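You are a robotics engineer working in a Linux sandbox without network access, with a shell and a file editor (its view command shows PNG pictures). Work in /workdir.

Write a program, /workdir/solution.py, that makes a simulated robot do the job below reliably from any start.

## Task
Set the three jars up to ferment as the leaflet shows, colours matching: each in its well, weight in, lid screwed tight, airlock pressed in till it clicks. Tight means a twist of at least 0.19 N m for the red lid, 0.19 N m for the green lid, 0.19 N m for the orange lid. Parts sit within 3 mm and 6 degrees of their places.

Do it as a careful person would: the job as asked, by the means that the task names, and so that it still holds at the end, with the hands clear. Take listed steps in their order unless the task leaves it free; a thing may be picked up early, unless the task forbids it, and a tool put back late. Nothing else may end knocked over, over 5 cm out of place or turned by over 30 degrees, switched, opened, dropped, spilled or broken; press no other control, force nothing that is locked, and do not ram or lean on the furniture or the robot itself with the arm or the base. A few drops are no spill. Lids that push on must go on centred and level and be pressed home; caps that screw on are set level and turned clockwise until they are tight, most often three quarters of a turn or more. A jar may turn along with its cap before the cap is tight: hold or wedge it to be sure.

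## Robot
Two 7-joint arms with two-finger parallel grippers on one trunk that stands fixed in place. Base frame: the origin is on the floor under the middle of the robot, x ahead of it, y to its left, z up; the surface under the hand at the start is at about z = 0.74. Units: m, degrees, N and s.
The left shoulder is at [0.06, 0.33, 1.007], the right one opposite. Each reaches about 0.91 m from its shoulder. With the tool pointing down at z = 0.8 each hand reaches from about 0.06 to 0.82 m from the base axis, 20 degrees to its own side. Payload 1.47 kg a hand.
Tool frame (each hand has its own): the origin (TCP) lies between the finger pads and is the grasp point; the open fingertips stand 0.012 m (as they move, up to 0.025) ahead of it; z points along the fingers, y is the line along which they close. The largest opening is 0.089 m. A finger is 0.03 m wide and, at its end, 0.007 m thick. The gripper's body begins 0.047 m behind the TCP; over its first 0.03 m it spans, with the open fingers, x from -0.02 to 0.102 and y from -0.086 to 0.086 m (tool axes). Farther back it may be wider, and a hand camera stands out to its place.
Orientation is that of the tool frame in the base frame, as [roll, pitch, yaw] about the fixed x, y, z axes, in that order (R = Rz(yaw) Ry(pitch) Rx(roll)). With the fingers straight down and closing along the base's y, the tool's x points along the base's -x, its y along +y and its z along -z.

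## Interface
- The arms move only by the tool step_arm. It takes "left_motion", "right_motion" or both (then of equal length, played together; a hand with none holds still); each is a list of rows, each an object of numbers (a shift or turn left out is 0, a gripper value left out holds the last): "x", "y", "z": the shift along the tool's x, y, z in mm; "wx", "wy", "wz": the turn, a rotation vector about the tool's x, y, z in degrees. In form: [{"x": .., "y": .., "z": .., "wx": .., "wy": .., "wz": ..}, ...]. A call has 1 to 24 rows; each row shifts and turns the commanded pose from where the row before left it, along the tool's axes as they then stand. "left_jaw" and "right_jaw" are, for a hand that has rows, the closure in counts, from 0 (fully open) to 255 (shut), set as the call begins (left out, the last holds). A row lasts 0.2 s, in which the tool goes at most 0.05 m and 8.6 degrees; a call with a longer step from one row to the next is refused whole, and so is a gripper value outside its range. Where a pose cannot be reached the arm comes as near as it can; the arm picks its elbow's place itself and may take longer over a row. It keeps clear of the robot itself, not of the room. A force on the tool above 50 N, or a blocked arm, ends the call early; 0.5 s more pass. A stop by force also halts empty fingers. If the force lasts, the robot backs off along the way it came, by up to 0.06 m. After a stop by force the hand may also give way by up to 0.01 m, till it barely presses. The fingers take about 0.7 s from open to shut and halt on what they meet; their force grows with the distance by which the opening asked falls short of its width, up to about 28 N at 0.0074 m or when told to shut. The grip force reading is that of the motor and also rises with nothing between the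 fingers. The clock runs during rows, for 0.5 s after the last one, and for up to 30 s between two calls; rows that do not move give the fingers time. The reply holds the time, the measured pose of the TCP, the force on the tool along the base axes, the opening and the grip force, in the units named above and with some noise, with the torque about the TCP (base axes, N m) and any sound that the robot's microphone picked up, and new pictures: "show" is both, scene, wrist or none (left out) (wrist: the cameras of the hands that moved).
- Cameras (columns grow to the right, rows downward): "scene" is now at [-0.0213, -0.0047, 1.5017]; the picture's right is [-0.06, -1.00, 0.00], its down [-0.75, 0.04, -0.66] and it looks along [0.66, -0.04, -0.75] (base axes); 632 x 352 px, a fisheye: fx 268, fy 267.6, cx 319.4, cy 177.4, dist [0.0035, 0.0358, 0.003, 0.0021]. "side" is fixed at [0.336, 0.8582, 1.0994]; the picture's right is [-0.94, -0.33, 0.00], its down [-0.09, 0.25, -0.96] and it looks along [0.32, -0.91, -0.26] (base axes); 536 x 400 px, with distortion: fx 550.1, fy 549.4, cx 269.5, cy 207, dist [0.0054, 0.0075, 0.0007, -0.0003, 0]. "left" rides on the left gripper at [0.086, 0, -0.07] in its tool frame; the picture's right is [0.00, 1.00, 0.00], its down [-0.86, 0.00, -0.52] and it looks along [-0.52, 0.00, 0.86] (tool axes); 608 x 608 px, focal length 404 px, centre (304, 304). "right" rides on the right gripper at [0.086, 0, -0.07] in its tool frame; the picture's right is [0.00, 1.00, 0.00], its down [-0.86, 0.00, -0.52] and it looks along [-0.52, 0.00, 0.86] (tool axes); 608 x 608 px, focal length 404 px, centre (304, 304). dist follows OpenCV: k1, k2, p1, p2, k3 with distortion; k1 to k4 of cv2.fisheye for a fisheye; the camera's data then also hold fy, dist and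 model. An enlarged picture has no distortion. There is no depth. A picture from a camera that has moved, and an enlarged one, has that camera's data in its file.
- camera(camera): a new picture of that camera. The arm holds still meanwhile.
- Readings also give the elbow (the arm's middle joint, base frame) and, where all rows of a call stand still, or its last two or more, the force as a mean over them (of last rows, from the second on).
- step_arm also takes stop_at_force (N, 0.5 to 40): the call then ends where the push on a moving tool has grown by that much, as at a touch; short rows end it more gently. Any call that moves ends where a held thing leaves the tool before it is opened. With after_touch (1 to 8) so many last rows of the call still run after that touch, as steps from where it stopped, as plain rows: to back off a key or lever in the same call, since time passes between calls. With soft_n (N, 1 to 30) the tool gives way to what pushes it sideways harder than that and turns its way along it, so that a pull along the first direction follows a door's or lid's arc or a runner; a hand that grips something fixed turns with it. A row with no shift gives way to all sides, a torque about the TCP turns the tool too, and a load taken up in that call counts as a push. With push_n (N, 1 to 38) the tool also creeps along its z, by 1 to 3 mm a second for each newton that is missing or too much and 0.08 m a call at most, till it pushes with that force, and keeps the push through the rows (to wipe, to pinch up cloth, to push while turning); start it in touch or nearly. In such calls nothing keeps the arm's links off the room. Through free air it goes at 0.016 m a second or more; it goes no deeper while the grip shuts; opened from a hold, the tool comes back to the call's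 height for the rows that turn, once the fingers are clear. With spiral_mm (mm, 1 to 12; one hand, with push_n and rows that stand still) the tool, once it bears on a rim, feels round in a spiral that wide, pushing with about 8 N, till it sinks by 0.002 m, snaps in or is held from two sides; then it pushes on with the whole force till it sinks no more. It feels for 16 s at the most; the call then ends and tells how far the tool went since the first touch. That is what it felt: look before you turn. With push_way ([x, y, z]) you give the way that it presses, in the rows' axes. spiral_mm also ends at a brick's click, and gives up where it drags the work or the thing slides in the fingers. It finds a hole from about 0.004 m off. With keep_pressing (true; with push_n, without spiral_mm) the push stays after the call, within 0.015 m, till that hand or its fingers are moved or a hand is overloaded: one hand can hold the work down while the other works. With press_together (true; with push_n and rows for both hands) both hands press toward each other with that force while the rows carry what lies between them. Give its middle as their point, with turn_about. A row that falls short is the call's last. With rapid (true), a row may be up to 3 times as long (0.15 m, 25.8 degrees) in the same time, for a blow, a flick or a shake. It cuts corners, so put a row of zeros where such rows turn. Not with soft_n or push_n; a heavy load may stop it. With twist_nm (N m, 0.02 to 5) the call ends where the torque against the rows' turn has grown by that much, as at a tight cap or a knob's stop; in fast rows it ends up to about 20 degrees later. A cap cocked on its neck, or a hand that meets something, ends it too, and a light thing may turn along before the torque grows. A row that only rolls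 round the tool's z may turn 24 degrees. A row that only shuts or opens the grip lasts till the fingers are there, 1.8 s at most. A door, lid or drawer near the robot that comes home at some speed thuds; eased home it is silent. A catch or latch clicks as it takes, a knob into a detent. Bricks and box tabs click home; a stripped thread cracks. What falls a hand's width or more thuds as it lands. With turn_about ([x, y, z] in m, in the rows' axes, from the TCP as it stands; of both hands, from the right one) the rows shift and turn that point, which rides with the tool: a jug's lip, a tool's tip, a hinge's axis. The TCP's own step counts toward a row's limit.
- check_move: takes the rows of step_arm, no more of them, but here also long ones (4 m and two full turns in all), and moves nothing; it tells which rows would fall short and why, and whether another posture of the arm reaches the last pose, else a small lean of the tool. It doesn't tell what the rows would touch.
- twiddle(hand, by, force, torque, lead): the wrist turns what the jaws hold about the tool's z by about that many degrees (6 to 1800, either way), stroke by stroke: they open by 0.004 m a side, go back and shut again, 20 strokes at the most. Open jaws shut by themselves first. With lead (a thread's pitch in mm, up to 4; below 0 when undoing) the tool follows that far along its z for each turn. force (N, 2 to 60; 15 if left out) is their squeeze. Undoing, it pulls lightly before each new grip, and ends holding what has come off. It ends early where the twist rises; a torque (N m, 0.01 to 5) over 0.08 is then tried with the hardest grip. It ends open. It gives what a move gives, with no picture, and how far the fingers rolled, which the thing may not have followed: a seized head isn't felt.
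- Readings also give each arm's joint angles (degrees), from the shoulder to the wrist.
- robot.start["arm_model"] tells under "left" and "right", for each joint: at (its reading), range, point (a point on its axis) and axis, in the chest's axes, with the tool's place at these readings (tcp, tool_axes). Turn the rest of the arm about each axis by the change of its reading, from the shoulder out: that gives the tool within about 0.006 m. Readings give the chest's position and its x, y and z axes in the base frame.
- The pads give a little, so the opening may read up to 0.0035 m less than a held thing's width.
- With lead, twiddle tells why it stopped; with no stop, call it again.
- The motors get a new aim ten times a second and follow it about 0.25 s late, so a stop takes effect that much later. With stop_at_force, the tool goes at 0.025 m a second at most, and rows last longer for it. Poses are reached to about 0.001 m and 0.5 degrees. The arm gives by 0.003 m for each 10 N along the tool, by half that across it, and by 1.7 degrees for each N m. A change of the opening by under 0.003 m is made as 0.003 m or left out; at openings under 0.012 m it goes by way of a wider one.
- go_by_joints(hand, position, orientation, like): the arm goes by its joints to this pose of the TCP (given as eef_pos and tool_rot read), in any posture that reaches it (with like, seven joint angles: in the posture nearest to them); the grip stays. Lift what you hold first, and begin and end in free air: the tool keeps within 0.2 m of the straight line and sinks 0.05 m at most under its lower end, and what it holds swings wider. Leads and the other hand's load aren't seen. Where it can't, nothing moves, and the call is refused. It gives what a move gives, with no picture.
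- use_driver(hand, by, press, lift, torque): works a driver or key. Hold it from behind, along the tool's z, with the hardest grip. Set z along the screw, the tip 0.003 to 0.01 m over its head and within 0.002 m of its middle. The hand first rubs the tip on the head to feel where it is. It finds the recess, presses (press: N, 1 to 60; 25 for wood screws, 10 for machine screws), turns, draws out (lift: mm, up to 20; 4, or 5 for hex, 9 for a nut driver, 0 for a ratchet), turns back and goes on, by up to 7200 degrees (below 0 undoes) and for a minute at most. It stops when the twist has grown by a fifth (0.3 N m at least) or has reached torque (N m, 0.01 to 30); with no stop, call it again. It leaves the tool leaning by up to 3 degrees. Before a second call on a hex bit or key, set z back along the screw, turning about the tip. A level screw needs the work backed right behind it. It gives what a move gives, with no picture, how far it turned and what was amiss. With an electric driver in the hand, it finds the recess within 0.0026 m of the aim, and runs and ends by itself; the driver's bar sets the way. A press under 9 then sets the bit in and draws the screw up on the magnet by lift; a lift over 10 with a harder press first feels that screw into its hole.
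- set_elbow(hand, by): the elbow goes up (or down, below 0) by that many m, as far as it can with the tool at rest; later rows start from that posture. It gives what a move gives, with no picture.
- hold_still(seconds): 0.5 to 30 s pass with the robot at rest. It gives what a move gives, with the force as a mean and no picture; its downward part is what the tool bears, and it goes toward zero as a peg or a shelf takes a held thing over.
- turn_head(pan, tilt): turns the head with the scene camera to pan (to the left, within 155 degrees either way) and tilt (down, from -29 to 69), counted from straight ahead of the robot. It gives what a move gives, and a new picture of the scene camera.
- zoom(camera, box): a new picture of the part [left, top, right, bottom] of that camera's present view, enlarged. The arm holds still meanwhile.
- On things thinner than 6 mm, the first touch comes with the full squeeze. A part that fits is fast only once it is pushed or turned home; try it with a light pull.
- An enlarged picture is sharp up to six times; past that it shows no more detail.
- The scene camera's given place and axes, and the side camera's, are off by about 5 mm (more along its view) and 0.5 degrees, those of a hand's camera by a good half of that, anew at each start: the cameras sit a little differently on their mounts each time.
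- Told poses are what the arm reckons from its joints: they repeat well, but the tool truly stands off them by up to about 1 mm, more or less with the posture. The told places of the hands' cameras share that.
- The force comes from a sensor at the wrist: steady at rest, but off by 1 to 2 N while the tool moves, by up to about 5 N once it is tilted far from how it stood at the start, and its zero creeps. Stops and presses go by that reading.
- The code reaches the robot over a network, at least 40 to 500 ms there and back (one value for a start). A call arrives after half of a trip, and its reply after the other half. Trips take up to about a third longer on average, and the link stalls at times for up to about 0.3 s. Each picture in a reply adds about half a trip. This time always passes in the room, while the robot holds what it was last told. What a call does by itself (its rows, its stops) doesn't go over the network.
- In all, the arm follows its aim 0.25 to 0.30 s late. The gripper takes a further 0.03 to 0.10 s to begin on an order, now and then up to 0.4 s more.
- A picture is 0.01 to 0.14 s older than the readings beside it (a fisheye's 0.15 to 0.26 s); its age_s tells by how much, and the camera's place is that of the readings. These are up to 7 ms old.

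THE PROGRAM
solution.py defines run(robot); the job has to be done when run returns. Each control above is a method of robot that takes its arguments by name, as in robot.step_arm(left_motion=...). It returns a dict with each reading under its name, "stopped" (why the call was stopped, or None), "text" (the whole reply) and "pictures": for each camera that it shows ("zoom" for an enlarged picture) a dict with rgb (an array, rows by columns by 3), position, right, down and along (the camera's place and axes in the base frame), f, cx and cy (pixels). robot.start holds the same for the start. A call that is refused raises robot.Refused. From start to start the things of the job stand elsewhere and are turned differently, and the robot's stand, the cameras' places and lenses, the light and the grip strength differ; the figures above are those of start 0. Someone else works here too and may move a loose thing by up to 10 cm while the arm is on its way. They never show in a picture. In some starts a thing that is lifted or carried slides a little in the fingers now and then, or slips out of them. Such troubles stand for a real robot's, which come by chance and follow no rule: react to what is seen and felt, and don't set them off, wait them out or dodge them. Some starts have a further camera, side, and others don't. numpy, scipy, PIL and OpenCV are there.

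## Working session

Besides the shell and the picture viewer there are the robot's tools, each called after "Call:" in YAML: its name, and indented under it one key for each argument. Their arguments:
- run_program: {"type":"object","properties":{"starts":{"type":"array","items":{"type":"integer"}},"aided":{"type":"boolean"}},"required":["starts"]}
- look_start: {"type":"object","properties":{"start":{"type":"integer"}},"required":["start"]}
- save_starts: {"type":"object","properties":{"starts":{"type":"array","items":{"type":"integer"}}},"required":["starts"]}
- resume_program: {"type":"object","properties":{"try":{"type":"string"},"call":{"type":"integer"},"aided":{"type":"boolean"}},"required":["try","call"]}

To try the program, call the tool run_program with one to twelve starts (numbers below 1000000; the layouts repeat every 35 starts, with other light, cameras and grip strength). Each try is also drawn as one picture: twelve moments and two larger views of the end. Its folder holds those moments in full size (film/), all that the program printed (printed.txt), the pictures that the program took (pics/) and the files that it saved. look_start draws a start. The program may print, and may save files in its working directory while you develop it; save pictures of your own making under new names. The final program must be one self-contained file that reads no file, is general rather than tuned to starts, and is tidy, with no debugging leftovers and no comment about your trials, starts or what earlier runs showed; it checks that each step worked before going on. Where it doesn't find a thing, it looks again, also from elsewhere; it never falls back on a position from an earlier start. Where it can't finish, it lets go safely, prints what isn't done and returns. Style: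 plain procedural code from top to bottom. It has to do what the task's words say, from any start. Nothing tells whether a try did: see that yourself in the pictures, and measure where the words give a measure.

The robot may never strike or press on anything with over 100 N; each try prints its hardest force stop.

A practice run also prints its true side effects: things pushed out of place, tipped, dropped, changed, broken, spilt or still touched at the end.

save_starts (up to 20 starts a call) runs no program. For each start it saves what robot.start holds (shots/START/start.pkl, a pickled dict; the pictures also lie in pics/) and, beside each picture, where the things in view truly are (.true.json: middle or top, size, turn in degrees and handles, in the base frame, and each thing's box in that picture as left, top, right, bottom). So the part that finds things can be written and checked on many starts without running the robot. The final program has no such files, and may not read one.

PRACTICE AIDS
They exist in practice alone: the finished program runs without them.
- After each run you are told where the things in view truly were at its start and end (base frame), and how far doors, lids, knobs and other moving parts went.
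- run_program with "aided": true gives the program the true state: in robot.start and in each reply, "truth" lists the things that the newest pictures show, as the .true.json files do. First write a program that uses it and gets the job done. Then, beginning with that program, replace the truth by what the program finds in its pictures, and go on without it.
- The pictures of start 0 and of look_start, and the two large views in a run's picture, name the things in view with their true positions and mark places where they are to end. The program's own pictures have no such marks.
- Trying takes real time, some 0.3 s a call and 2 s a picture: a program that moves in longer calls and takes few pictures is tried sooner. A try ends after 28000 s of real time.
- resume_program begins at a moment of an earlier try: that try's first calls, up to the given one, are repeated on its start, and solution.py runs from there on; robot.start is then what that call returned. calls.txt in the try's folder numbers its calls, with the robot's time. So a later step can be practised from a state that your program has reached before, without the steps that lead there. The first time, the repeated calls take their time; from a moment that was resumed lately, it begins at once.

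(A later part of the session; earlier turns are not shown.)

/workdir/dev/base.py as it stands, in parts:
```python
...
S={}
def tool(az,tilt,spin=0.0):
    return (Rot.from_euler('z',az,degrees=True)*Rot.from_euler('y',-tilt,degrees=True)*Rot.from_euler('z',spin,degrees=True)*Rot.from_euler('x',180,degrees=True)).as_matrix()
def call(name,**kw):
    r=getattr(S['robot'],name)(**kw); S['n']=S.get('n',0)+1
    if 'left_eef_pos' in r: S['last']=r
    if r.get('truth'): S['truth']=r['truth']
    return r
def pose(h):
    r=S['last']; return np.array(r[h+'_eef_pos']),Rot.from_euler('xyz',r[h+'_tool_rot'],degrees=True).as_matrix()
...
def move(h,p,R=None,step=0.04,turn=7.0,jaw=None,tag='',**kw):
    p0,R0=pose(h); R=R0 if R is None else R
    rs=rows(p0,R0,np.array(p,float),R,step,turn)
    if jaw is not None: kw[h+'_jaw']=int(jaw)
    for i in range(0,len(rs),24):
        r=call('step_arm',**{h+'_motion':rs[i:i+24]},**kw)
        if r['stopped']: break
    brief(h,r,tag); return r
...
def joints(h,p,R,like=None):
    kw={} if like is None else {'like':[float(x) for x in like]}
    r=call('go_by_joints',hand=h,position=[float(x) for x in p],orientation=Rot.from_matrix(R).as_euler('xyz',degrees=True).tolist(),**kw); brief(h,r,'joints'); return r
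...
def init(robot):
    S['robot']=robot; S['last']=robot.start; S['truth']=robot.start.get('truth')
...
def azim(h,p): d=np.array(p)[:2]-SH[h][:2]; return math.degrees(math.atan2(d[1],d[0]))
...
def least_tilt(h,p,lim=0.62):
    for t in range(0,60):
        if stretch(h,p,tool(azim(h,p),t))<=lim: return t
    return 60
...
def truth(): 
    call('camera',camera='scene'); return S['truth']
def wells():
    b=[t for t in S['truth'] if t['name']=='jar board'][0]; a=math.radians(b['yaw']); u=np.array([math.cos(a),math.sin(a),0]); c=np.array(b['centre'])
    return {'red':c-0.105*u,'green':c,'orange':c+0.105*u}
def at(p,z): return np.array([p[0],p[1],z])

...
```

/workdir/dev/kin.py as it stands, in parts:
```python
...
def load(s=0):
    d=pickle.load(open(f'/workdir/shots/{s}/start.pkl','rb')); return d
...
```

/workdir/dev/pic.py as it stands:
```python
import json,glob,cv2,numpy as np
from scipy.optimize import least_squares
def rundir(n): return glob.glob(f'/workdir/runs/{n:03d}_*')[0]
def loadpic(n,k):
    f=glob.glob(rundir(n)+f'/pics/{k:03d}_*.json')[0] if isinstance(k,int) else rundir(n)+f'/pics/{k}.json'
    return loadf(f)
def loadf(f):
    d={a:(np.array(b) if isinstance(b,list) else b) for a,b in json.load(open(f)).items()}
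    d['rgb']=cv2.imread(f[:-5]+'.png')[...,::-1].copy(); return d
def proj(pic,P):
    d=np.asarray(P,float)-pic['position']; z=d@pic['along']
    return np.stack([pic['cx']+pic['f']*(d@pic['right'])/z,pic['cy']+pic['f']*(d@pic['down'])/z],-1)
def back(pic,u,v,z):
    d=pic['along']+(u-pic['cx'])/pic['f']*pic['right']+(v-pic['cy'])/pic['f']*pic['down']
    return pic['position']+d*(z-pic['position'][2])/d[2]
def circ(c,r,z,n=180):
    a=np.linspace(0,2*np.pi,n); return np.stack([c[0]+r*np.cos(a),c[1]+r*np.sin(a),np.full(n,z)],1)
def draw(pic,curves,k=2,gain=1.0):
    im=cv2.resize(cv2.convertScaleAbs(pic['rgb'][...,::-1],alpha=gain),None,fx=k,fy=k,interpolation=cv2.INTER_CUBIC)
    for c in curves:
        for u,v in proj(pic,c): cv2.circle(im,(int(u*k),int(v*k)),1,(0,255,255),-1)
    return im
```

```bash
cd /workdir; head -30 runs/007_start0/printed.txt | cut -c1-200
```

```text
jaw r 1 0.7133 -0.1564 0.8689 | -179.9 3.1 -120.5 F 1.6 0.5 5.5 T -0.08 0.01 0.01 gap 0.07 stops so far: 1, the hardest at 50 N
back r 2 0.7109 -0.1553 0.8614 | -179.9 -2.9 59.9 F -0.7 0.2 0.4 T -0.01 0.02 0.0 gap 0.0724 stops so far: 1, the hardest at 50 N
jaw r 3 0.7098 -0.1512 0.8722 | -179.2 -3.2 59.8 F -8.4 2.7 14.4 T 0.08 0.59 -0.04 gap 0.0121 stops so far: 1, the hardest at 50 N
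turn r 4 0.7084 -0.15 0.8703 | -177.7 -2.4 40.2 F -5.6 4.2 3.3 T 0.37 0.49 0.12 gap 0.0099 stops so far: 1, the hardest at 50 N
push5 r 5 0.7084 -0.1496 0.8699 | -177.4 -2.7 34.3 F -4.6 3.8 4.3 T 0.39 0.35 0.12 gap 0.0099 stops so far: 1, the hardest at 50 N
push5 r 6 0.7086 -0.1492 0.8695 | -177.1 -2.5 28.3 F -4.2 5.5 4.2 T 0.48 0.31 0.14 gap 0.0097 stops so far: 1, the hardest at 50 N
push5 r 7 0.7088 -0.1483 0.8687 | -176.8 -2.3 22.5 F -3.7 6.1 4.2 T 0.4 0.26 0.13 gap 0.0092 stops so far: 1, the hardest at 50 N
   TRUE carrot jar [0.714, -0.165, 0.805] -163.0 6 [0.746, 0.863]
   TRUE orange lid [0.564, -0.219, 0.75] -87.0 0 [0.74, 0.76]
push10 r 8 0.7083 -0.1455 0.8671 | -176.4 -1.7 16.5 F -7.1 6.8 9.4 T 0.58 0.41 0.15 gap 0.0084 stops so far: 1, the hardest at 50 N
push10 r 9 0.7088 -0.1447 0.8663 | -176.0 -1.8 10.7 F -5.2 8.8 8.3 T 0.58 0.25 0.24 gap 0.0079 stops so far: 1, the hardest at 50 N
push10 r 10 0.7099 -0.1445 0.8657 | -176.1 -1.8 4.7 F -4.7 8.4 10.5 T 0.51 0.15 0.27 gap 0.0079 stops so far: 1, the hardest at 50 N
   TRUE carrot jar [0.712, -0.164, 0.803] -178.0 2 [0.747, 0.859]
   TRUE orange lid [0.564, -0.219, 0.75] -87.0 0 [0.74, 0.76]
push15 r 11 0.7103 -0.1445 0.865 | -176.3 -1.6 -0.8 F -6.4 8.3 15.3 T 0.19 0.32 0.47 gap 0.0084 stops so far: 1, the hardest at 50 N
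push15 r 12 0.7121 -0.1444 0.865 | -176.1 -1.9 -7.0 F -3.6 8.2 15.4 T 0.14 0.02 0.41 gap 0.0084 stops so far: 1, the hardest at 50 N
push15 r 13 0.714 -0.1445 0.865 | -176.1 -1.6 -12.7 F -1.0 8.4 14.8 T 0.14 -0.13 0.4 gap 0.0084 stops so far: 1, the hardest at 50 N
   TRUE carrot jar [0.711, -0.164, 0.803] 167.0 2 [0.748, 0.858]
   TRUE orange lid [0.564, -0.219, 0.75] -87.0 0 [0.74, 0.76]
push20 r 14 0.7155 -0.1446 0.8647 | -176.0 -1.7 -18.6 F 0.6 8.0 19.6 T -0.17 -0.07 0.63 gap 0.0088 stops so far: 1, the hardest at 50 N
push20 r 15 0.7171 -0.1452 0.8634 | -175.9 -1.6 -24.5 F 5.1 7.9 18.7 T -0.17 -0.01 0.6 gap 0.0084 stops so far: 1, the hardest at 50 N
push20 r 16 0.7186 -0.1458 0.8632 | -175.9 -1.2 -30.6 F 5.0 7.3 20.8 T -0.14 -0.09 0.7 gap 0.0092 stops so far: 1, the hardest at 50 N
   TRUE carrot jar [0.71, -0.165, 0.802] 153.0 0 [0.748, 0.856]
   TRUE orange lid [0.564, -0.219, 0.75] -87.0 0 [0.74, 0.76]
push25 r 17 0.7193 -0.1466 0.8626 | -175.4 -0.9 -36.7 F 4.0 5.8 25.1 T -0.04 -0.07 0.65 gap 0.0108 stops so far: 1, the hardest at 50 N
push25 r 18 0.7203 -0.1478 0.8622 | -175.4 -0.1 -42.6 F 6.0 4.7 25.2 T 0.1 0.07 0.63 gap 0.0121 stops so far: 1, the hardest at 50 N
push25 r 19 0.7205 -0.1489 0.8622 | -175.1 0.3 -48.6 F 7.4 4.9 24.2 T 0.03 0.01 0.6 gap 0.0132 stops so far: 1, the hardest at 50 N
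   TRUE carrot jar [0.709, -0.165, 0.802] 146.0 0 [0.748, 0.856]
   TRUE orange lid [0.564, -0.219, 0.75] -87.0 0 [0.74, 0.76]
   TRUE glass weight [0.438, 0.252, 0.751] -113.0 0 [0.74, 0.762]
```

```bash
cd /workdir; paste <(head -111 runs/006_start0/calls.txt) <(head -111 runs/007_start0/calls.txt) | awk 'NR%4==0'; ls runs/007_start0/pics | grep png | tr '\n' ' '
```

```text
4 11.0 s step_arm	4 11.0 s step_arm
8 19.7 s hold_still	8 19.7 s hold_still
12 28.7 s step_arm	12 28.7 s step_arm
16 37.1 s step_arm	16 37.1 s step_arm
20 48.8 s step_arm	20 48.8 s step_arm
24 58.5 s step_arm	24 58.5 s step_arm
28 66.3 s hold_still	28 66.3 s hold_still
32 74.6 s step_arm	32 74.6 s step_arm
36 83.3 s hold_still	36 83.3 s hold_still
40 92.0 s step_arm	40 92.0 s step_arm
44 101.5 s step_arm	44 101.5 s step_arm
48 107.7 s step_arm	48 107.7 s step_arm
52 114.7 s step_arm	52 114.7 s step_arm
56 120.2 s step_arm	56 120.2 s step_arm
60 126.8 s step_arm	60 126.8 s step_arm
64 137.9 s step_arm	64 137.5 s step_arm
68 144.9 s step_arm	68 143.7 s step_arm
72 149.8 s camera	72 148.7 s camera
76 160.9 s step_arm	76 159.1 s step_arm
80 170.2 s step_arm	80 166.3 s step_arm
84 176.8 s camera	84 172.6 s camera
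88 187.4 s step_arm	88 182.4 s step_arm
92 194.6 s step_arm	92 189.6 s step_arm
96 200.6 s step_arm	96 195.2 s step_arm
100 205.8 s step_arm	100 201.3 s step_arm
104 211.0 s step_arm	104 206.4 s step_arm
108 216.2 s step_arm	108 211.8 s step_arm
143_scene.png 151_scene.png 154_scene.png 157_scene.png 160_scene.png 163_scene.png 
```

View /workdir/runs/007_start0/film.png

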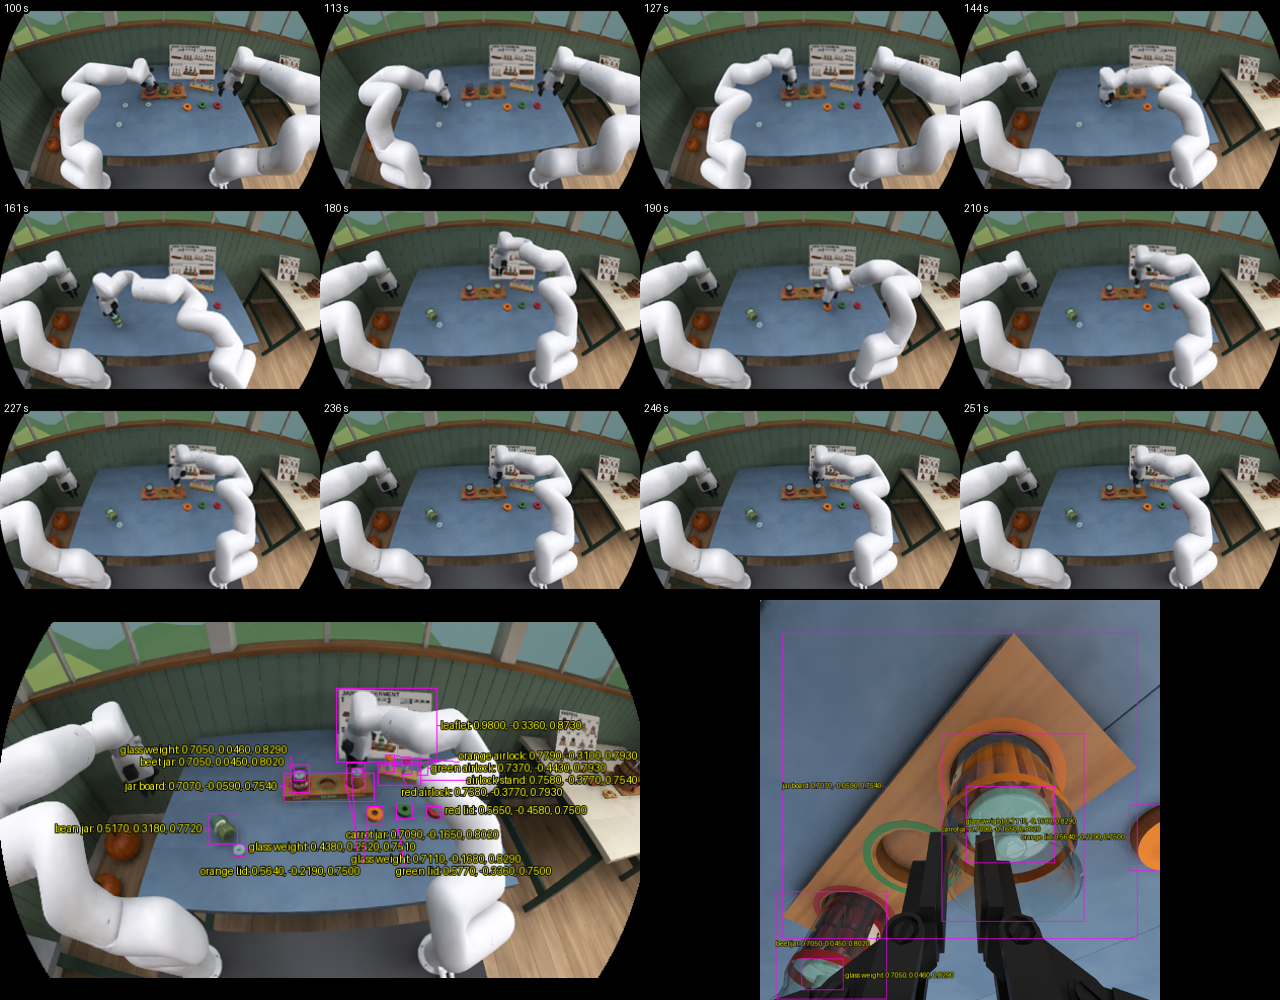

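```bash
cd /workdir; cat > dev/colors.py <<'E'
import sys,pickle; sys.path.insert(0,'dev')
from pic import *; from lay import truth
import collections, colorsys
D=collections.defaultdict(list)
def samp(p,P):
    uv=proj(p,P); ok=(uv[:,0]>2)&(uv[:,0]<605)&(uv[:,1]>2)&(uv[:,1]<605)
    if ok.mean()<0.9: return None
    c=p['rgb'][uv[ok,1].astype(int),uv[ok,0].astype(int)].astype(float)
    if (c.max(1)<45).mean()>0.1: return None
    return np.median(c,0)
for s in range(20):
    d=pickle.load(open(f'shots/{s}/start.pkl','rb')); Tt=truth(s)
    for cam in ('left','right'):
        p=d['pictures'][cam]; px=p['rgb'][:300].reshape(-1,3).astype(float); b=px[(px[:,2]>px[:,0]*1.05)&(px[:,2]>50)]
        if len(b)<1000: print('no table',s,cam); continue
        tab=np.median(b,0); D['table'].append((tab,tab))
        for t in Tt:
            n=t['name'];c=t['centre']; L=[]
            if 'lid' in n: L=[(n,circ(c,0.02,0.756))]
            if n.endswith('airlock'): L=[(n,circ(c,0.008,0.835))]
            if 'weight' in n: L=[(n,circ(c,0.013,0.75))]
            if n.endswith(' jar'): L=[(n,circ(c,0.015,0.81))]
            if n=='jar board':
                a=np.radians(t['yaw']);u=np.array([np.cos(a),np.sin(a),0])
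                for k,col in enumerate(('red','green','orange')):
                    L.append((col+' ring',circ(c+u*0.105*(k-1),0.040,0.768))); L.append(('wood',circ(c+u*0.105*(k-1),0.050,0.768)))
            for n,P in L:
                v=samp(p,P)
                if v is not None: D[n].append((v,tab))
np.set_printoptions(precision=2,suppress=True,linewidth=200)
for n,v in sorted(D.items()):
    raw=np.array([a for a,b in v]); nrm=np.array([a/b*[95,118,148] for a,b in v])
    f=lambda x:np.array([np.array(colorsys.rgb_to_hsv(*(c/255)))*[360,1,255] for c in x])
    h=f(nrm); h[:,0]=(h[:,0]+60)%360-60; g=f(raw); g[:,0]=(g[:,0]+60)%360-60
    print(f'{n:15s}',len(v),'raw',np.median(raw,0),np.percentile(g,3,0),np.percentile(g,97,0),'norm',np.median(nrm,0).round(),np.percentile(h,3,0),np.percentile(h,97,0))
E
python3 dev/colors.py; python3 -c "
import cv2,numpy as np
ims=[cv2.resize(cv2.imread(f'shots/{s}/pics/000_{c}.png'),(304,304),interpolation=cv2.INTER_AREA) for s in range(15) for c in ('right','left')]
cv2.imwrite('dev/m.png',np.vstack([np.hstack(ims[i*6:i*6+6]) for i in range(5)]))
"
```

```text
bean jar        6 raw [66.  77.5 52.5] [82.03  0.25 62.05] [98.45  0.39 95.83] norm [61. 78. 60.] [101.47   0.19  71.9 ] [115.81   0.34  88.89]
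beet jar        11 raw [72.  46.5 45. ] [ 0.64  0.26 58.9 ] [12.22  0.57 87.  ] norm [63. 42. 43.] [-9.99  0.23 48.76] [ 0.98  0.52 78.06]
carrot jar      15 raw [130.  72.  48.] [ 16.71   0.54 103.2 ] [ 21.72   0.7  151.38] norm [114.  67.  48.] [14.51  0.5  89.35] [ 20.38   0.64 135.29]
glass weight    50 raw [127.5 157.  151.5] [151.07   0.15 125.  ] [191.59   0.3  201.84] norm [112. 145. 155.] [188.92   0.25 141.93] [199.53   0.3  176.55]
green airlock   7 raw [ 73. 135.  71.] [113.7    0.4  110.16] [126.    0.5 142.1] norm [ 64. 116.  74.] [125.85   0.42 110.68] [131.72   0.5  128.04]
green lid       17 raw [ 74. 133.  71.] [107.41   0.42  98.76] [123.92   0.48 148.72] norm [ 63. 119.  72.] [127.21   0.4  107.68] [132.51   0.49 131.11]
green ring      10 raw [ 86.5 117.   64. ] [32.31  0.45 85.51] [107.83   0.59 165.59] norm [ 90. 105.  65.] [32.53  0.37 97.63] [123.88   0.51 137.04]
orange airlock  16 raw [219.5 125.5  45.5] [ 24.3    0.76 175.7 ] [ 28.49   0.83 249.75] norm [188. 110.  46.] [ 24.83   0.72 167.04] [ 28.75   0.79 210.78]
orange lid      18 raw [223.5 130.   49. ] [ 24.45   0.75 174.69] [ 28.32   0.81 251.98] norm [196. 114.  49.] [ 25.49   0.72 178.99] [ 28.46   0.78 208.81]
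orange ring     19 raw [204.5 119.   49. ] [ 24.     0.64 149.98] [ 29.52   0.8  240.3 ] norm [170. 106.  53.] [ 24.79   0.59 138.41] [ 30.25   0.76 197.45]
red airlock     13 raw [165.  51.  55.] [ -4.17   0.65 135.72] [ -0.49   0.71 191.  ] norm [144.  48.  58.] [ -7.22   0.64 125.76] [ -5.19   0.69 162.96]
red lid         16 raw [177.5  60.   62.5] [ -3.42   0.61 146.45] [  0.    0.7 204. ] norm [152.  54.  64.] [ -6.99   0.59 142.3 ] [ -4.94   0.67 164.03]
red ring        16 raw [162.   66.5  57. ] [  0.81   0.6  129.15] [ 21.84   0.68 184.03] norm [142.  67.  57.] [ -3.23   0.56 117.47] [ 19.91   0.64 167.45]
table           40 raw [109.5 133.  148.5] [199.46   0.16 109.68] [213.86   0.34 168.49] norm [ 95. 118. 148.] [213.96   0.36 148.  ] [213.96   0.36 148.  ]
wood            39 raw [163. 111.  64.] [ 24.75   0.57 121.56] [ 31.05   0.63 188.86] norm [141. 100.  65.] [ 25.59   0.5  119.75] [ 32.45   0.56 157.33]
```

View /workdir/dev/m.png

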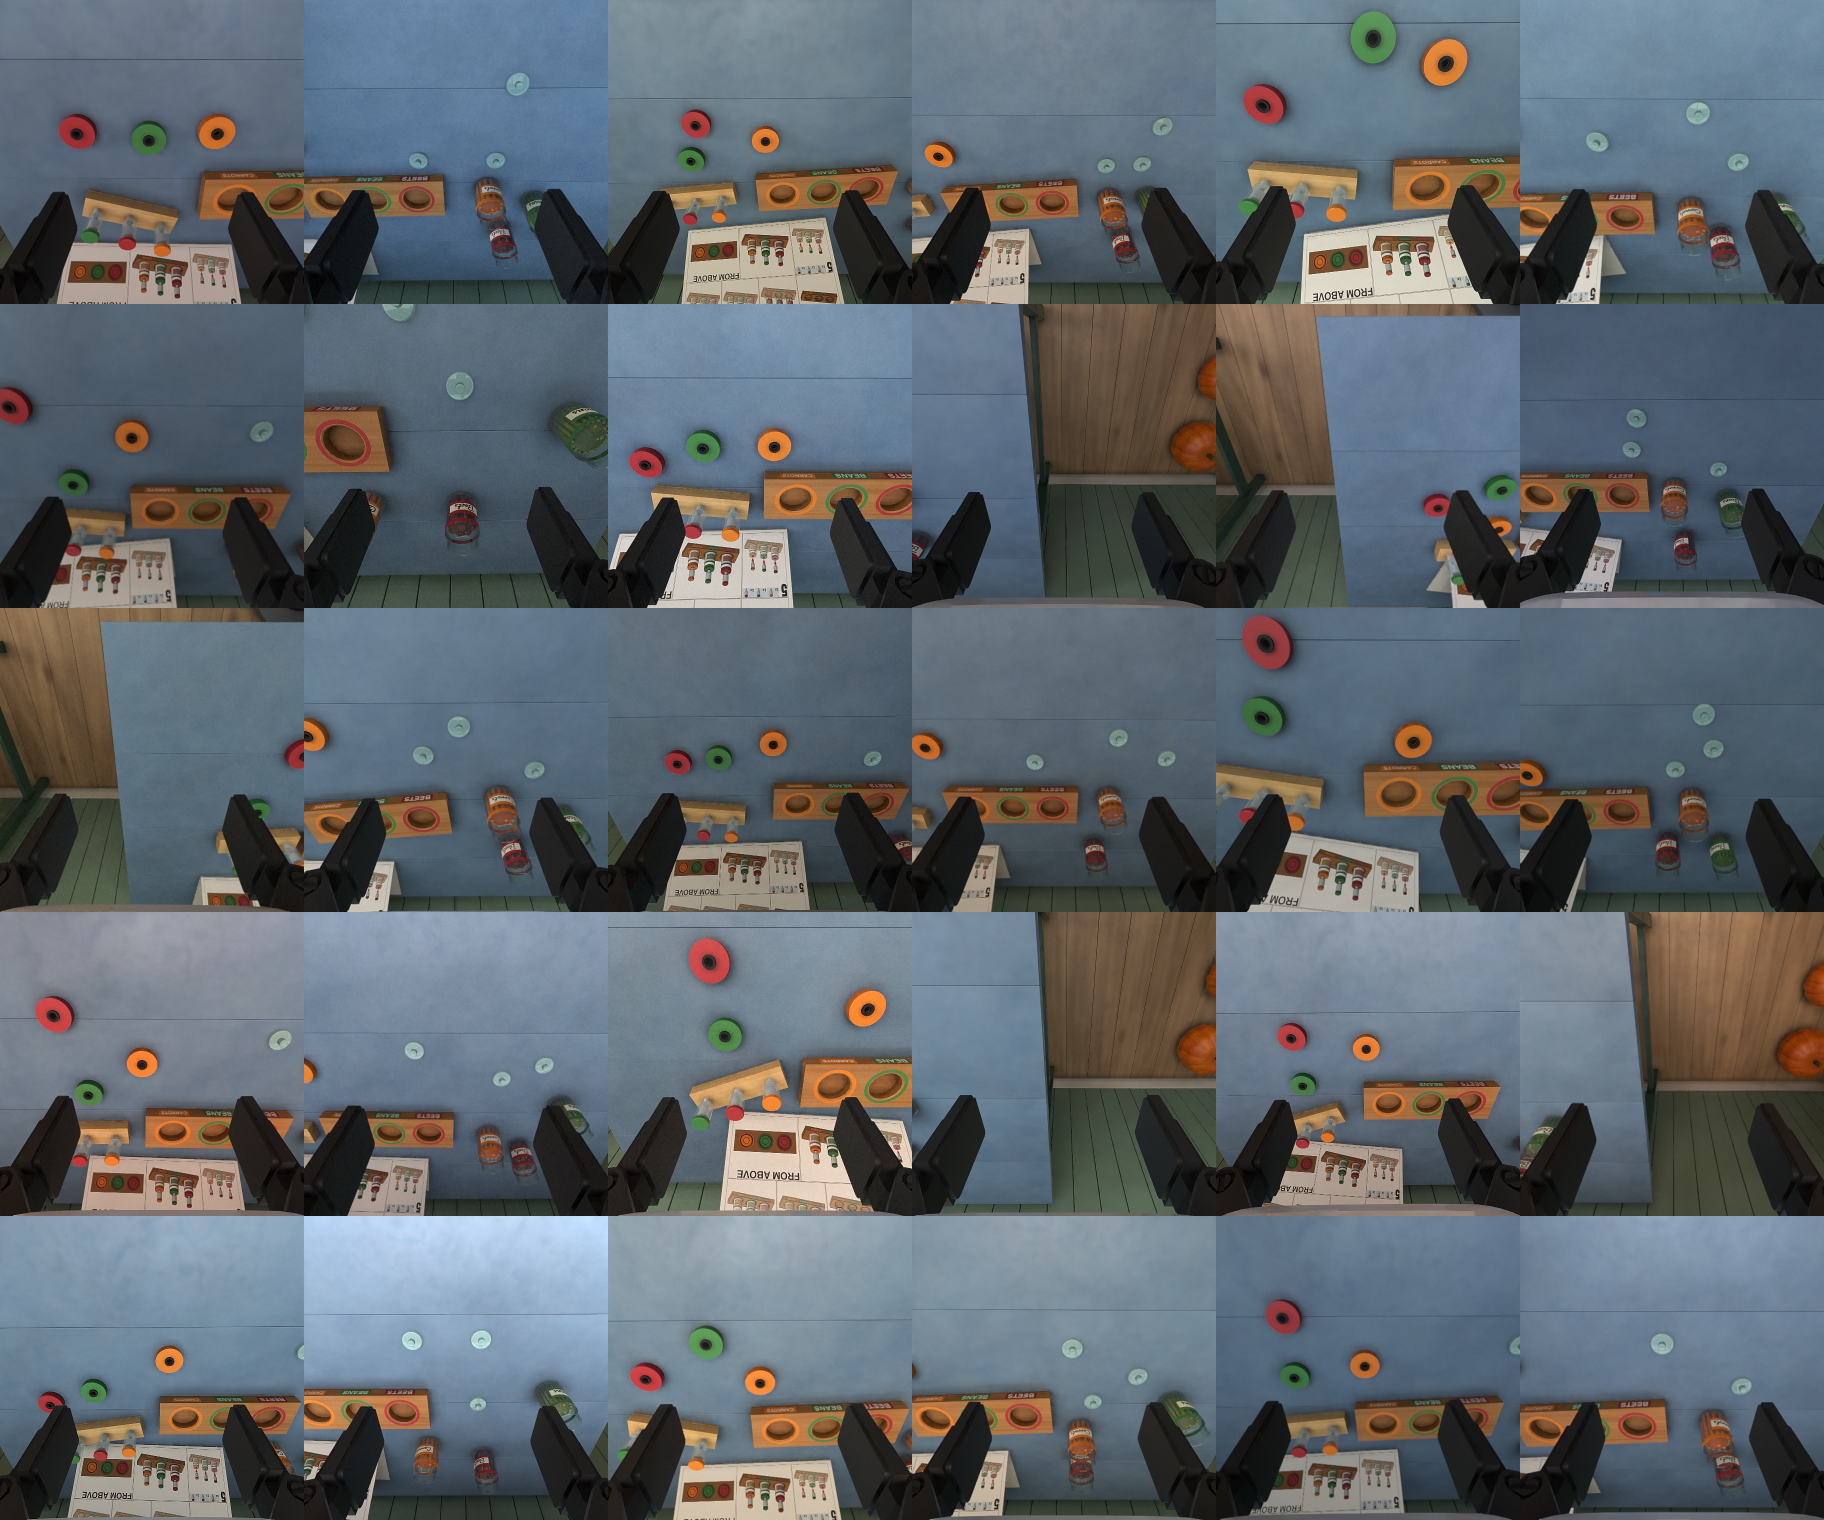

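```bash
cd /workdir; cat > dev/e5.py <<'E'
import pickle
def snap(h,tag,LOG):
    r=call('camera',camera=h); LOG.append((tag,h,r['pictures'][h],S['last']['text'])); 
def run(robot):
    init(robot); LOG=[]
    al=[]
    joints('right',[0.5,-0.45,1.02],tool(-10,10),like=[0,0,0,110,0,70,0])
    joints('left',[0.5,0.45,1.02],tool(10,10),like=[0,0,0,110,0,70,0])
    call('turn_head',pan=0,tilt=45)
    al=S['truth']; W=wells(); b=W['green']
    LOG.append(('head','scene',call('zoom',camera='scene',box=[190,60,450,320])['pictures']['zoom'],''))
    for h,s in (('left',1),('right',-1)):
        move(h,[0.66,0.29*s,1.02],tool(0,22)); snap(h,'survey',LOG)
        move(h,[0.54,0.15*s,1.02],tool(-15*s,12)); snap(h,'survey',LOG)
        c=np.array([b[0]-0.07,b[1]+0.03*s,0.96]); a=azim(h,c)
        for sp in (0,-110,110):
            move(h,c,tool(a,0,sp),turn=8.5); snap(h,'spin',LOG)
        move(h,c,tool(a,0,0),turn=8.5)
        names=['jar','weight'] if s>0 else ['lid','airlock']
        for t in al:
            if t['name'].endswith(tuple(names)):
                p=np.array(t['centre']); tl={'jar':30,'ght':3,'lid':8,'ock':25}[t['name'][-3:]]
                tl=max(tl,least_tilt(h,at(p,0.92)))
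                move(h,at(pose(h)[0],0.95)); move(h,at(p,0.95),tool(azim(h,p),tl))
                move(h,at(p,t['foot_top_z'][1]+0.06),tool(azim(h,p),tl)); snap(h,t['name'],LOG)
        move(h,at(pose(h)[0],0.98))
        move(h,[0.5,0.45*s,1.02],tool(10*s,10))
    pickle.dump((LOG,al,S['truth']),open('log.pkl','wb'))
    h='right'; p=np.array([0.69,-0.15,0.93]); R=tool(15,0)
    joints(h,p,R,like=S['last']['right_joint angles'])
    rng=np.random.default_rng(1)
    for d in [(0,0,0)]*3+[(0,0,-3)]*5+[(0.5,0,0)]*4+[(0,-0.5,0)]*4+[(0,0,20),(0,0,-20),(0,0,0),(0,0,0)]:
        p=p+R@np.array(d)*[1,1,1]/1000*1
        r=call('step_arm',right_motion=[dict(x=d[0],y=d[1],z=d[2])])
        q,Q=pose(h); print(d,((q-p)*1000).round(1),Rot.from_matrix(Q@R.T).as_rotvec(degrees=True).round(1))
E
cat dev/base.py dev/e5.py > solution.py
```

```text
(no output)
```

Call:
run_program:
  starts: [0,3,11]
  aided: true

```text
start 0: the program ran to its end; ended at 131 s after 99 calls; force stops 2, the hardest at 72 N; side effects: none; picture: runs/008_start0/film.png
truly, at the start (base frame, m): jar board middle [0.707, -0.058, 0.754], turned -89.0 degrees; beet jar middle [0.832, 0.262, 0.794], turned -63.0 degrees; glass weight middle [0.442, 0.254, 0.751], turned -113.0 degrees; bean jar middle [0.73, 0.337, 0.794], turned -79.0 degrees; glass weight middle [0.607, 0.23, 0.751], turned -97.0 degrees; carrot jar middle [0.687, 0.216, 0.794], turned -112.0 degrees; glass weight middle [0.607, 0.058, 0.751], turned -79.0 degrees; red lid middle [0.565, -0.458, 0.75], turned -86.0 degrees; red airlock middle [0.758, -0.377, 0.793], turned -107.0 degrees; green lid middle [0.577, -0.336, 0.75], turned -72.0 degrees; green airlock middle [0.737, -0.443, 0.793], turned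 -107.0 degrees; orange lid middle [0.564, -0.219, 0.75], turned -87.0 degrees; orange airlock middle [0.779, -0.31, 0.793], turned -107.0 degrees; airlock stand middle [0.758, -0.377, 0.754], turned -107.0 degrees
truly, at the end (base frame, m): jar board middle [0.707, -0.058, 0.754], turned -89.0 degrees; beet jar middle [0.832, 0.262, 0.794], turned -63.0 degrees; glass weight middle [0.442, 0.254, 0.751], turned -113.0 degrees; bean jar middle [0.73, 0.337, 0.794], turned -79.0 degrees; glass weight middle [0.607, 0.23, 0.751], turned -97.0 degrees; carrot jar middle [0.687, 0.216, 0.794], turned -112.0 degrees; glass weight middle [0.607, 0.058, 0.751], turned -79.0 degrees; red lid middle [0.565, -0.458, 0.75], turned -86.0 degrees; red airlock middle [0.758, -0.377, 0.793], turned -107.0 degrees; green lid middle [0.577, -0.336, 0.75], turned -72.0 degrees; green airlock middle [0.737, -0.443, 0.793], turned -107.0 degrees; orange lid middle [0.564, -0.219, 0.75], turned -87.0 degrees; orange airlock middle [0.779, -0.31, 0.793], turned -107.0 degrees; airlock stand middle [0.758, -0.377, 0.754], turned -107.0 degrees; leaflet middle [0.98, -0.336, 0.873], turned -91.0 degrees
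.9 -0.5 F 0.2 0.0 0.4 T 0.01 0.02 0.01 gap 0.0889 stops so far: 2, the hardest at 72 N
 r 65 0.5765 -0.3356 0.9494 | -179.8 -7.9 -0.5 F -0.2 -0.4 -0.5 T 0.05 -0.03 0.02 gap 0.0889 stops so far: 2, the hardest at 72 N
 r 66 0.7374 -0.4424 0.9513 | 179.8 -25.1 -9.5 F 0.3 -0.1 0.4 T 0.03 0.06 0.02 gap 0.0889 stops so far: 2, the hardest at 72 N
 r 67 0.7366 -0.443 0.8946 | -179.6 -24.7 -9.8 F 0.4 0.2 0.1 T -0.02 0.06 -0.01 gap 0.0889 stops so far: 2, the hardest at 72 N
 r 69 0.7368 -0.4433 0.9488 | -179.6 -24.6 -9.7 F 0.6 -0.4 -0.1 T 0.04 0.09 0.03 gap 0.0889 stops so far: 2, the hardest at 72 N
 r 70 0.5631 -0.2195 0.9493 | 179.8 -8.4 12.6 F 0.4 0.3 -0.4 T -0.05 0.06 0.01 gap 0.0889 stops so far: 2, the hardest at 72 N
 r 71 0.5637 -0.2188 0.8199 | 180.0 -7.8 12.5 F 0.2 0.2 0.6 T -0.03 0.03 0.0 gap 0.0889 stops so far: 2, the hardest at 72 N
 r 73 0.5635 -0.2188 0.9501 | 180.0 -7.8 12.4 F 0.1 -0.1 -0.2 T 0.01 0.02 0.0 gap 0.0889 stops so far: 2, the hardest at 72 N
 r 74 0.7797 -0.3104 0.9497 | 179.9 -25.1 1.8 F 0.4 -0.1 0.0 T 0.02 0.05 0.0 gap 0.0889 stops so far: 2, the hardest at 72 N
 r 75 0.779 -0.3094 0.8955 | 179.8 -25.2 1.8 F 0.1 0.1 0.5 T 0.0 0.04 0.0 gap 0.0889 stops so far: 2, the hardest at 72 N
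 r 77 0.7787 -0.31 0.9788 | 179.8 -24.8 1.3 F 0.4 0.3 0.0 T -0.04 0.04 -0.01 gap 0.0889 stops so far: 2, the hardest at 72 N
 r 78 0.5019 -0.451 1.0202 | -179.9 -10.1 -9.7 F 0.1 -0.1 0.2 T 0.02 0.01 0.0 gap 0.0889 stops so far: 2, the hardest at 72 N
joints r 79 0.6916 -0.1493 0.9304 | 180.0 -0.1 15.1 F -0.6 -0.2 0.0 T 0.03 -0.06 0.0 gap 0.0889 stops so far: 2, the hardest at 72 N
(0, 0, 0) [ 0.3  0.5 -0.1] [ 0.  -0.   0.1]
(0, 0, 0) [ 0.2  0.4 -0.1] [ 0.  -0.   0.1]
(0, 0, 0) [ 0.2  0.4 -0.2] [ 0.  -0.   0.1]
(0, 0, -3) [0.5 0.4 0.2] [ 0.  -0.   0.1]
(0, 0, -3) [0.3 0.3 0.4] [ 0.  -0.1  0.1]
(0, 0, -3) [0.2 0.4 0.2] [ 0.  -0.   0.1]
(0, 0, -3) [0.  0.3 0.3] [ 0.  -0.   0.1]
(0, 0, -3) [-0.1  0.2 -0.2] [ 0.  -0.   0.1]
(0.5, 0, 0) [ 0.2 -0.   0.2] [ 0.  -0.   0.1]
(0.5, 0, 0) [-0.5 -0.2 -0. ] [ 0.  -0.   0.1]
(0.5, 0, 0) [ 0.5 -0.3  0.1] [ 0.  -0.   0.1]
(0.5, 0, 0) [-0.1 -0.4 -0. ] [ 0.  -0.   0.1]
(0, -0.5, 0) [-0.1  0.4  0.1] [ 0.  -0.   0.1]
(0, -0.5, 0) [ 0.  -0.2 -0. ] [ 0.  -0.   0.1]
(0, -0.5, 0) [0.1 0.2 0.1] [ 0.  -0.   0.1]
(0, -0.5, 0) [ 0.2 -0.3  0.1] [ 0.  -0.   0.1]
(0, 0, 20) [0.1 0.2 0.3] [ 0.  -0.1  0.1]
(0, 0, -20) [ 0.3 -0.2  0.1] [ 0.  -0.   0.1]
(0, 0, 0) [ 0.3 -0.2 -0.2] [ 0.  -0.   0.1]
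(0, 0, 0) [ 0.3 -0.2 -0.1] [ 0.  -0.   0.1]

start 3: the program ran to its end; ended at 109 s after 99 calls; force stops 0; side effects: none; picture: runs/008_start3/film.png
truly, at the start (base frame, m): jar board middle [0.685, -0.05, 0.754], turned -90.0 degrees; beet jar middle [0.839, 0.249, 0.794], turned -100.0 degrees; glass weight middle [0.497, 0.166, 0.751], turned -97.0 degrees; bean jar middle [0.655, 0.425, 0.794], turned -93.0 degrees; glass weight middle [0.599, 0.244, 0.751], turned -102.0 degrees; carrot jar middle [0.835, 0.058, 0.794], turned -104.0 degrees; glass weight middle [0.496, 0.029, 0.751], turned -118.0 degrees; red lid middle [0.448, -0.416, 0.75], turned -94.0 degrees; red airlock middle [0.734, -0.34, 0.793], turned -96.0 degrees; green lid middle [0.617, -0.342, 0.75], turned -114.0 degrees; green airlock middle [0.726, -0.409, 0.793], turned -96.0 degrees; orange lid middle [0.505, -0.211, 0.75], turned -100.0 degrees; orange airlock middle [0.741, -0.27, 0.793], turned -96.0 degrees; airlock stand middle [0.734, -0.34, 0.754], turned -96.0 degrees
truly, at the end (base frame, m): jar board middle [0.685, -0.05, 0.754], turned -90.0 degrees; beet jar middle [0.839, 0.249, 0.794], turned -100.0 degrees; glass weight middle [0.497, 0.166, 0.751], turned -97.0 degrees; bean jar middle [0.655, 0.425, 0.794], turned -93.0 degrees; glass weight middle [0.599, 0.244, 0.751], turned -102.0 degrees; carrot jar middle [0.835, 0.058, 0.794], turned -104.0 degrees; glass weight middle [0.496, 0.029, 0.751], turned -118.0 degrees; red lid middle [0.448, -0.416, 0.75], turned -94.0 degrees; red airlock middle [0.734, -0.34, 0.793], turned -96.0 degrees; green lid middle [0.617, -0.342, 0.75], turned -114.0 degrees; green airlock middle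 [0.726, -0.409, 0.793], turned -96.0 degrees; orange lid middle [0.505, -0.211, 0.75], turned -100.0 degrees; orange airlock middle [0.741, -0.27, 0.793], turned -96.0 degrees; airlock stand middle [0.734, -0.34, 0.754], turned -96.0 degrees; leaflet middle [0.934, -0.32, 0.873], turned -82.0 degrees
m can: row 1 (row 1: joint 7 at its end (1 is at the shoulder); short by 0.008 m and 7.0 degrees)
 l 40 0.6143 -0.0117 0.9548 | 179.7 0.0 125.3 F 0.1 -0.3 0.1 T 0.04 0.01 0.0 gap 0.0887 left hand out of reach, approached as far as the arm can: row 1 (row 1: joint 7 at its end (1 is at the shoulder); short by 0.025 m and 0.0 degrees)
 l 41 0.6141 -0.0112 0.955 | 179.8 0.1 125.2 F -0.2 -0.3 0.5 T 0.06 -0.02 0.0 gap 0.0887 left hand out of reach, approached as far as the arm can: row 1 (row 1: joint 7 at its end (1 is at the shoulder); short by 0.027 m and 7.0 degrees)
 r 46 0.6082 -0.1031 0.9803 | -177.9 -3.9 23.7 F -4.7 -20.0 14.8 T 2.07 0.22 0.96 gap 0.0887 right hand out of reach, approached as far as the arm can: row 3 (row 3: the arm would meet the other arm; short by 0.02 m and 3.0 degrees)
 r 48 0.6084 -0.1028 0.9786 | -177.6 -3.5 22.9 F -4.2 -19.2 13.8 T 1.92 0.26 0.94 gap 0.0887 right hand out of reach, approached as far as the arm can: row 1 (row 1: the arm would meet the other arm; short by 0.002 m and 8.0 degrees)
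 r 50 0.6156 -0.0985 0.977 | -177.9 -2.2 44.7 F 14.2 -13.4 13.9 T 1.6 1.5 -0.07 gap 0.0884 right hand out of reach, approached as far as the arm can: row 4 (row 4: the arm would meet the other arm; short by 0.002 m and 8.0 degrees)
 r 52 0.6156 -0.0985 0.9769 | -177.9 -2.2 44.7 F 14.1 -13.5 14.1 T 1.6 1.49 -0.06 gap 0.0884 right hand out of reach, approached as far as the arm can: row 1 (row 1: the arm would meet the other arm; short by 0.008 m and 7.0 degrees)
joints r 79 0.69 -0.1513 0.9307 | -179.8 0.0 14.8 F 0.2 -0.1 0.0 T 0.02 0.02 0.0 gap 0.0887
(0, 0, 0) [ 0.1  0.3 -0.2] [ 0.2  0.1 -0.2]
(0, 0, 0) [ 0.1  0.1 -0.2] [ 0.2  0.1 -0.2]
(0, 0, 0) [ 0.1  0.2 -0.2] [ 0.2  0.1 -0.2]
(0, 0, -3) [0.1 0.1 0.2] [ 0.2  0.1 -0.2]
(0, 0, -3) [0.  0.1 0.3] [ 0.2  0.1 -0.2]
(0, 0, -3) [-0.1  0.   0.4] [ 0.2  0.1 -0.2]
(0, 0, -3) [-0.3  0.  -0.4] [ 0.2  0.1 -0.2]
(0, 0, -3) [-0.6  0.2 -0.3] [ 0.2  0.1 -0.2]
(0.5, 0, 0) [ 0.3  0.2 -0.1] [ 0.2  0.1 -0.2]
(0.5, 0, 0) [-0.3  0.  -0.5] [ 0.2  0.1 -0.2]
(0.5, 0, 0) [ 0.3 -0.3 -0.1] [ 0.2  0.1 -0.2]
(0.5, 0, 0) [-0.3 -0.4 -0.2] [ 0.2  0.1 -0.2]
(0, -0.5, 0) [-0.2  0.3 -0.3] [ 0.2  0.1 -0.2]
(0, -0.5, 0) [ 0.  -0.5 -0.1] [ 0.2  0.1 -0.2]
(0, -0.5, 0) [ 0.2  0.1 -0.3] [ 0.2  0.1 -0.2]
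(0, -0.5, 0) [ 0.3 -0.4 -0.2] [ 0.2  0.1 -0.2]
(0, 0, 20) [-0.  -0.1 -0.1] [ 0.2  0.1 -0.2]
(0, 0, -20) [-0.  -0.3  0.3] [ 0.2  0.1 -0.2]
(0, 0, 0) [-0.  -0.3  0.1] [ 0.2  0.1 -0.2]
(0, 0, 0) [-0.  -0.3  0.1] [ 0.2  0.1 -0.2]

start 11: the program ran to its end; ended at 146 s after 99 calls; force stops 0; side effects: none; picture: runs/008_start11/film.png
truly, at the start (base frame, m): jar board middle [0.685, -0.05, 0.754], turned -90.0 degrees; beet jar middle [0.866, 0.288, 0.794], turned -93.0 degrees; glass weight middle [0.585, 0.315, 0.751], turned -86.0 degrees; bean jar middle [0.745, 0.387, 0.794], turned -82.0 degrees; glass weight middle [0.511, 0.218, 0.751], turned -87.0 degrees; carrot jar middle [0.807, 0.092, 0.794], turned -66.0 degrees; glass weight middle [0.675, 0.227, 0.751], turned -61.0 degrees; red lid middle [0.501, -0.376, 0.75], turned -75.0 degrees; red airlock middle [0.756, -0.375, 0.793], turned -70.0 degrees; green lid middle [0.632, -0.373, 0.75], turned -108.0 degrees; green airlock middle [0.78, -0.441, 0.793], turned -70.0 degrees; orange lid middle [0.529, -0.212, 0.75], turned -78.0 degrees; orange airlock middle [0.732, -0.309, 0.793], turned -70.0 degrees
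truly, at the end (base frame, m): jar board middle [0.685, -0.05, 0.754], turned -90.0 degrees; beet jar middle [0.866, 0.288, 0.794], turned -93.0 degrees; glass weight middle [0.585, 0.315, 0.751], turned -86.0 degrees; bean jar middle [0.745, 0.387, 0.794], turned -82.0 degrees; glass weight middle [0.511, 0.218, 0.751], turned -87.0 degrees; carrot jar middle [0.807, 0.092, 0.794], turned -66.0 degrees; glass weight middle [0.675, 0.227, 0.751], turned -61.0 degrees; red lid middle [0.501, -0.376, 0.75], turned -75.0 degrees; red airlock middle [0.756, -0.375, 0.793], turned -70.0 degrees; green lid middle [0.632, -0.373, 0.75], turned -108.0 degrees; green airlock middle [0.78, -0.441, 0.793], turned -70.0 degrees; orange lid middle [0.529, -0.212, 0.75], turned -78.0 degrees; orange airlock middle [0.732, -0.309, 0.793], turned -70.0 degrees; airlock stand middle [0.756, -0.375, 0.754], turned -70.0 degrees; leaflet middle [0.964, -0.32, 0.873], turned -98.0 degrees
 1: joint 7 at its end (1 is at the shoulder); short by 0.014 m and 7.0 degrees)
 l 40 0.6156 -0.0134 0.9555 | 180.0 -0.2 125.6 F 0.0 0.1 0.4 T -0.01 0.0 0.0 gap 0.0887 left hand out of reach, approached as far as the arm can: row 1 (row 1: joint 7 at its end (1 is at the shoulder); short by 0.025 m and 0.0 degrees)
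 l 41 0.6157 -0.0124 0.9552 | 180.0 -0.1 125.5 F 0.0 0.6 0.1 T -0.08 -0.01 0.01 gap 0.0887 left hand out of reach, approached as far as the arm can: row 1 (row 1: joint 7 at its end (1 is at the shoulder); short by 0.027 m and 7.0 degrees)
 r 46 0.6076 -0.1011 0.9805 | -177.6 -3.9 24.0 F -10.7 -21.1 17.0 T 2.15 -0.03 1.21 gap 0.0887 right hand out of reach, approached as far as the arm can: row 4 (row 4: the arm would meet the other arm; short by 0.019 m and 2.0 degrees)
 r 48 0.6074 -0.1009 0.9805 | -177.3 -4.0 24.1 F -10.9 -21.0 17.1 T 2.13 -0.06 1.22 gap 0.0887 right hand out of reach, approached as far as the arm can: row 1 (row 1: the arm would meet the other arm; short by 0.002 m and 8.0 degrees)
 r 50 0.6136 -0.0988 0.9793 | -177.6 -2.6 42.0 F 5.8 -17.0 18.3 T 1.87 0.99 0.45 gap 0.0887 right hand out of reach, approached as far as the arm can: row 3 (row 3: the arm would meet the other arm; short by 0.002 m and 6.0 degrees)
 r 52 0.6135 -0.0987 0.9792 | -177.6 -2.6 42.0 F 5.5 -17.0 18.5 T 1.88 0.99 0.45 gap 0.0887 right hand out of reach, approached as far as the arm can: row 1 (row 1: the arm would meet the other arm; short by 0.009 m and 6.0 degrees)
joints r 79 0.6904 -0.1502 0.9301 | -179.8 -0.1 14.9 F -0.1 0.3 -0.1 T -0.05 -0.01 0.01 gap 0.0887
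(0, 0, 0) [ 0.4 -0.2  0.1] [ 0.1 -0.1 -0.1]
(0, 0, 0) [ 0.4 -0.2  0.1] [ 0.1 -0.1 -0.1]
(0, 0, 0) [ 0.4 -0.2  0.1] [ 0.1 -0.1 -0.1]
(0, 0, -3) [ 0.2 -0.3  0.1] [ 0.1 -0.1 -0.1]
(0, 0, -3) [ 0.1 -0.3 -0.4] [ 0.1 -0.1 -0.1]
(0, 0, -3) [ 0.  -0.2  0.3] [ 0.1 -0.1 -0.1]
(0, 0, -3) [ 0.  -0.2  0.4] [ 0.1 -0.1 -0.1]
(0, 0, -3) [-0.2 -0.1  0.5] [ 0.1 -0.1 -0.1]
(0.5, 0, 0) [ 0.2 -0.2  0.2] [ 0.1 -0.1 -0.1]
(0.5, 0, 0) [-0.4 -0.4  0.1] [ 0.1 -0.1 -0.1]
(0.5, 0, 0) [0.4 0.6 0.4] [ 0.1 -0.1 -0.1]
(0.5, 0, 0) [-0.3  0.4  0.2] [ 0.1 -0.1 -0.1]
(0, -0.5, 0) [-0.1 -0.1  0.2] [ 0.1 -0.1 -0.1]
(0, -0.5, 0) [ 0.1  0.5 -0. ] [ 0.1 -0.1 -0.1]
(0, -0.5, 0) [ 0.3 -0.1 -0.1] [ 0.1 -0.1 -0.1]
(0, -0.5, 0) [ 0.4 -0.5 -0.1] [ 0.1 -0.1 -0.1]
(0, 0, 20) [-0.5  0.4  0.1] [ 0.1 -0.1 -0.1]
(0, 0, -20) [-0.5  0.1 -0.4] [ 0.1  0.  -0.1]
(0, 0, 0) [-0.3  0.6  0.2] [ 0.1 -0.1 -0.1]
(0, 0, 0) [-0.3  0.5  0.2] [ 0.1 -0.1 -0.1]
```

```bash
cd /workdir; ls runs runs/008*
```

```text
runs:
002_start0
003_start0
004_start0
005_start0
006_start0
007_start0
008_start0
008_start11
008_start3

runs/008_start0:
calls.txt
film
film.png
log.pkl
pics
printed.txt
solution.py

runs/008_start11:
calls.txt
film
film.png
log.pkl
pics
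printed.txt
solution.py

runs/008_start3:
calls.txt
film
film.png
log.pkl
pics
printed.txt
solution.py
```

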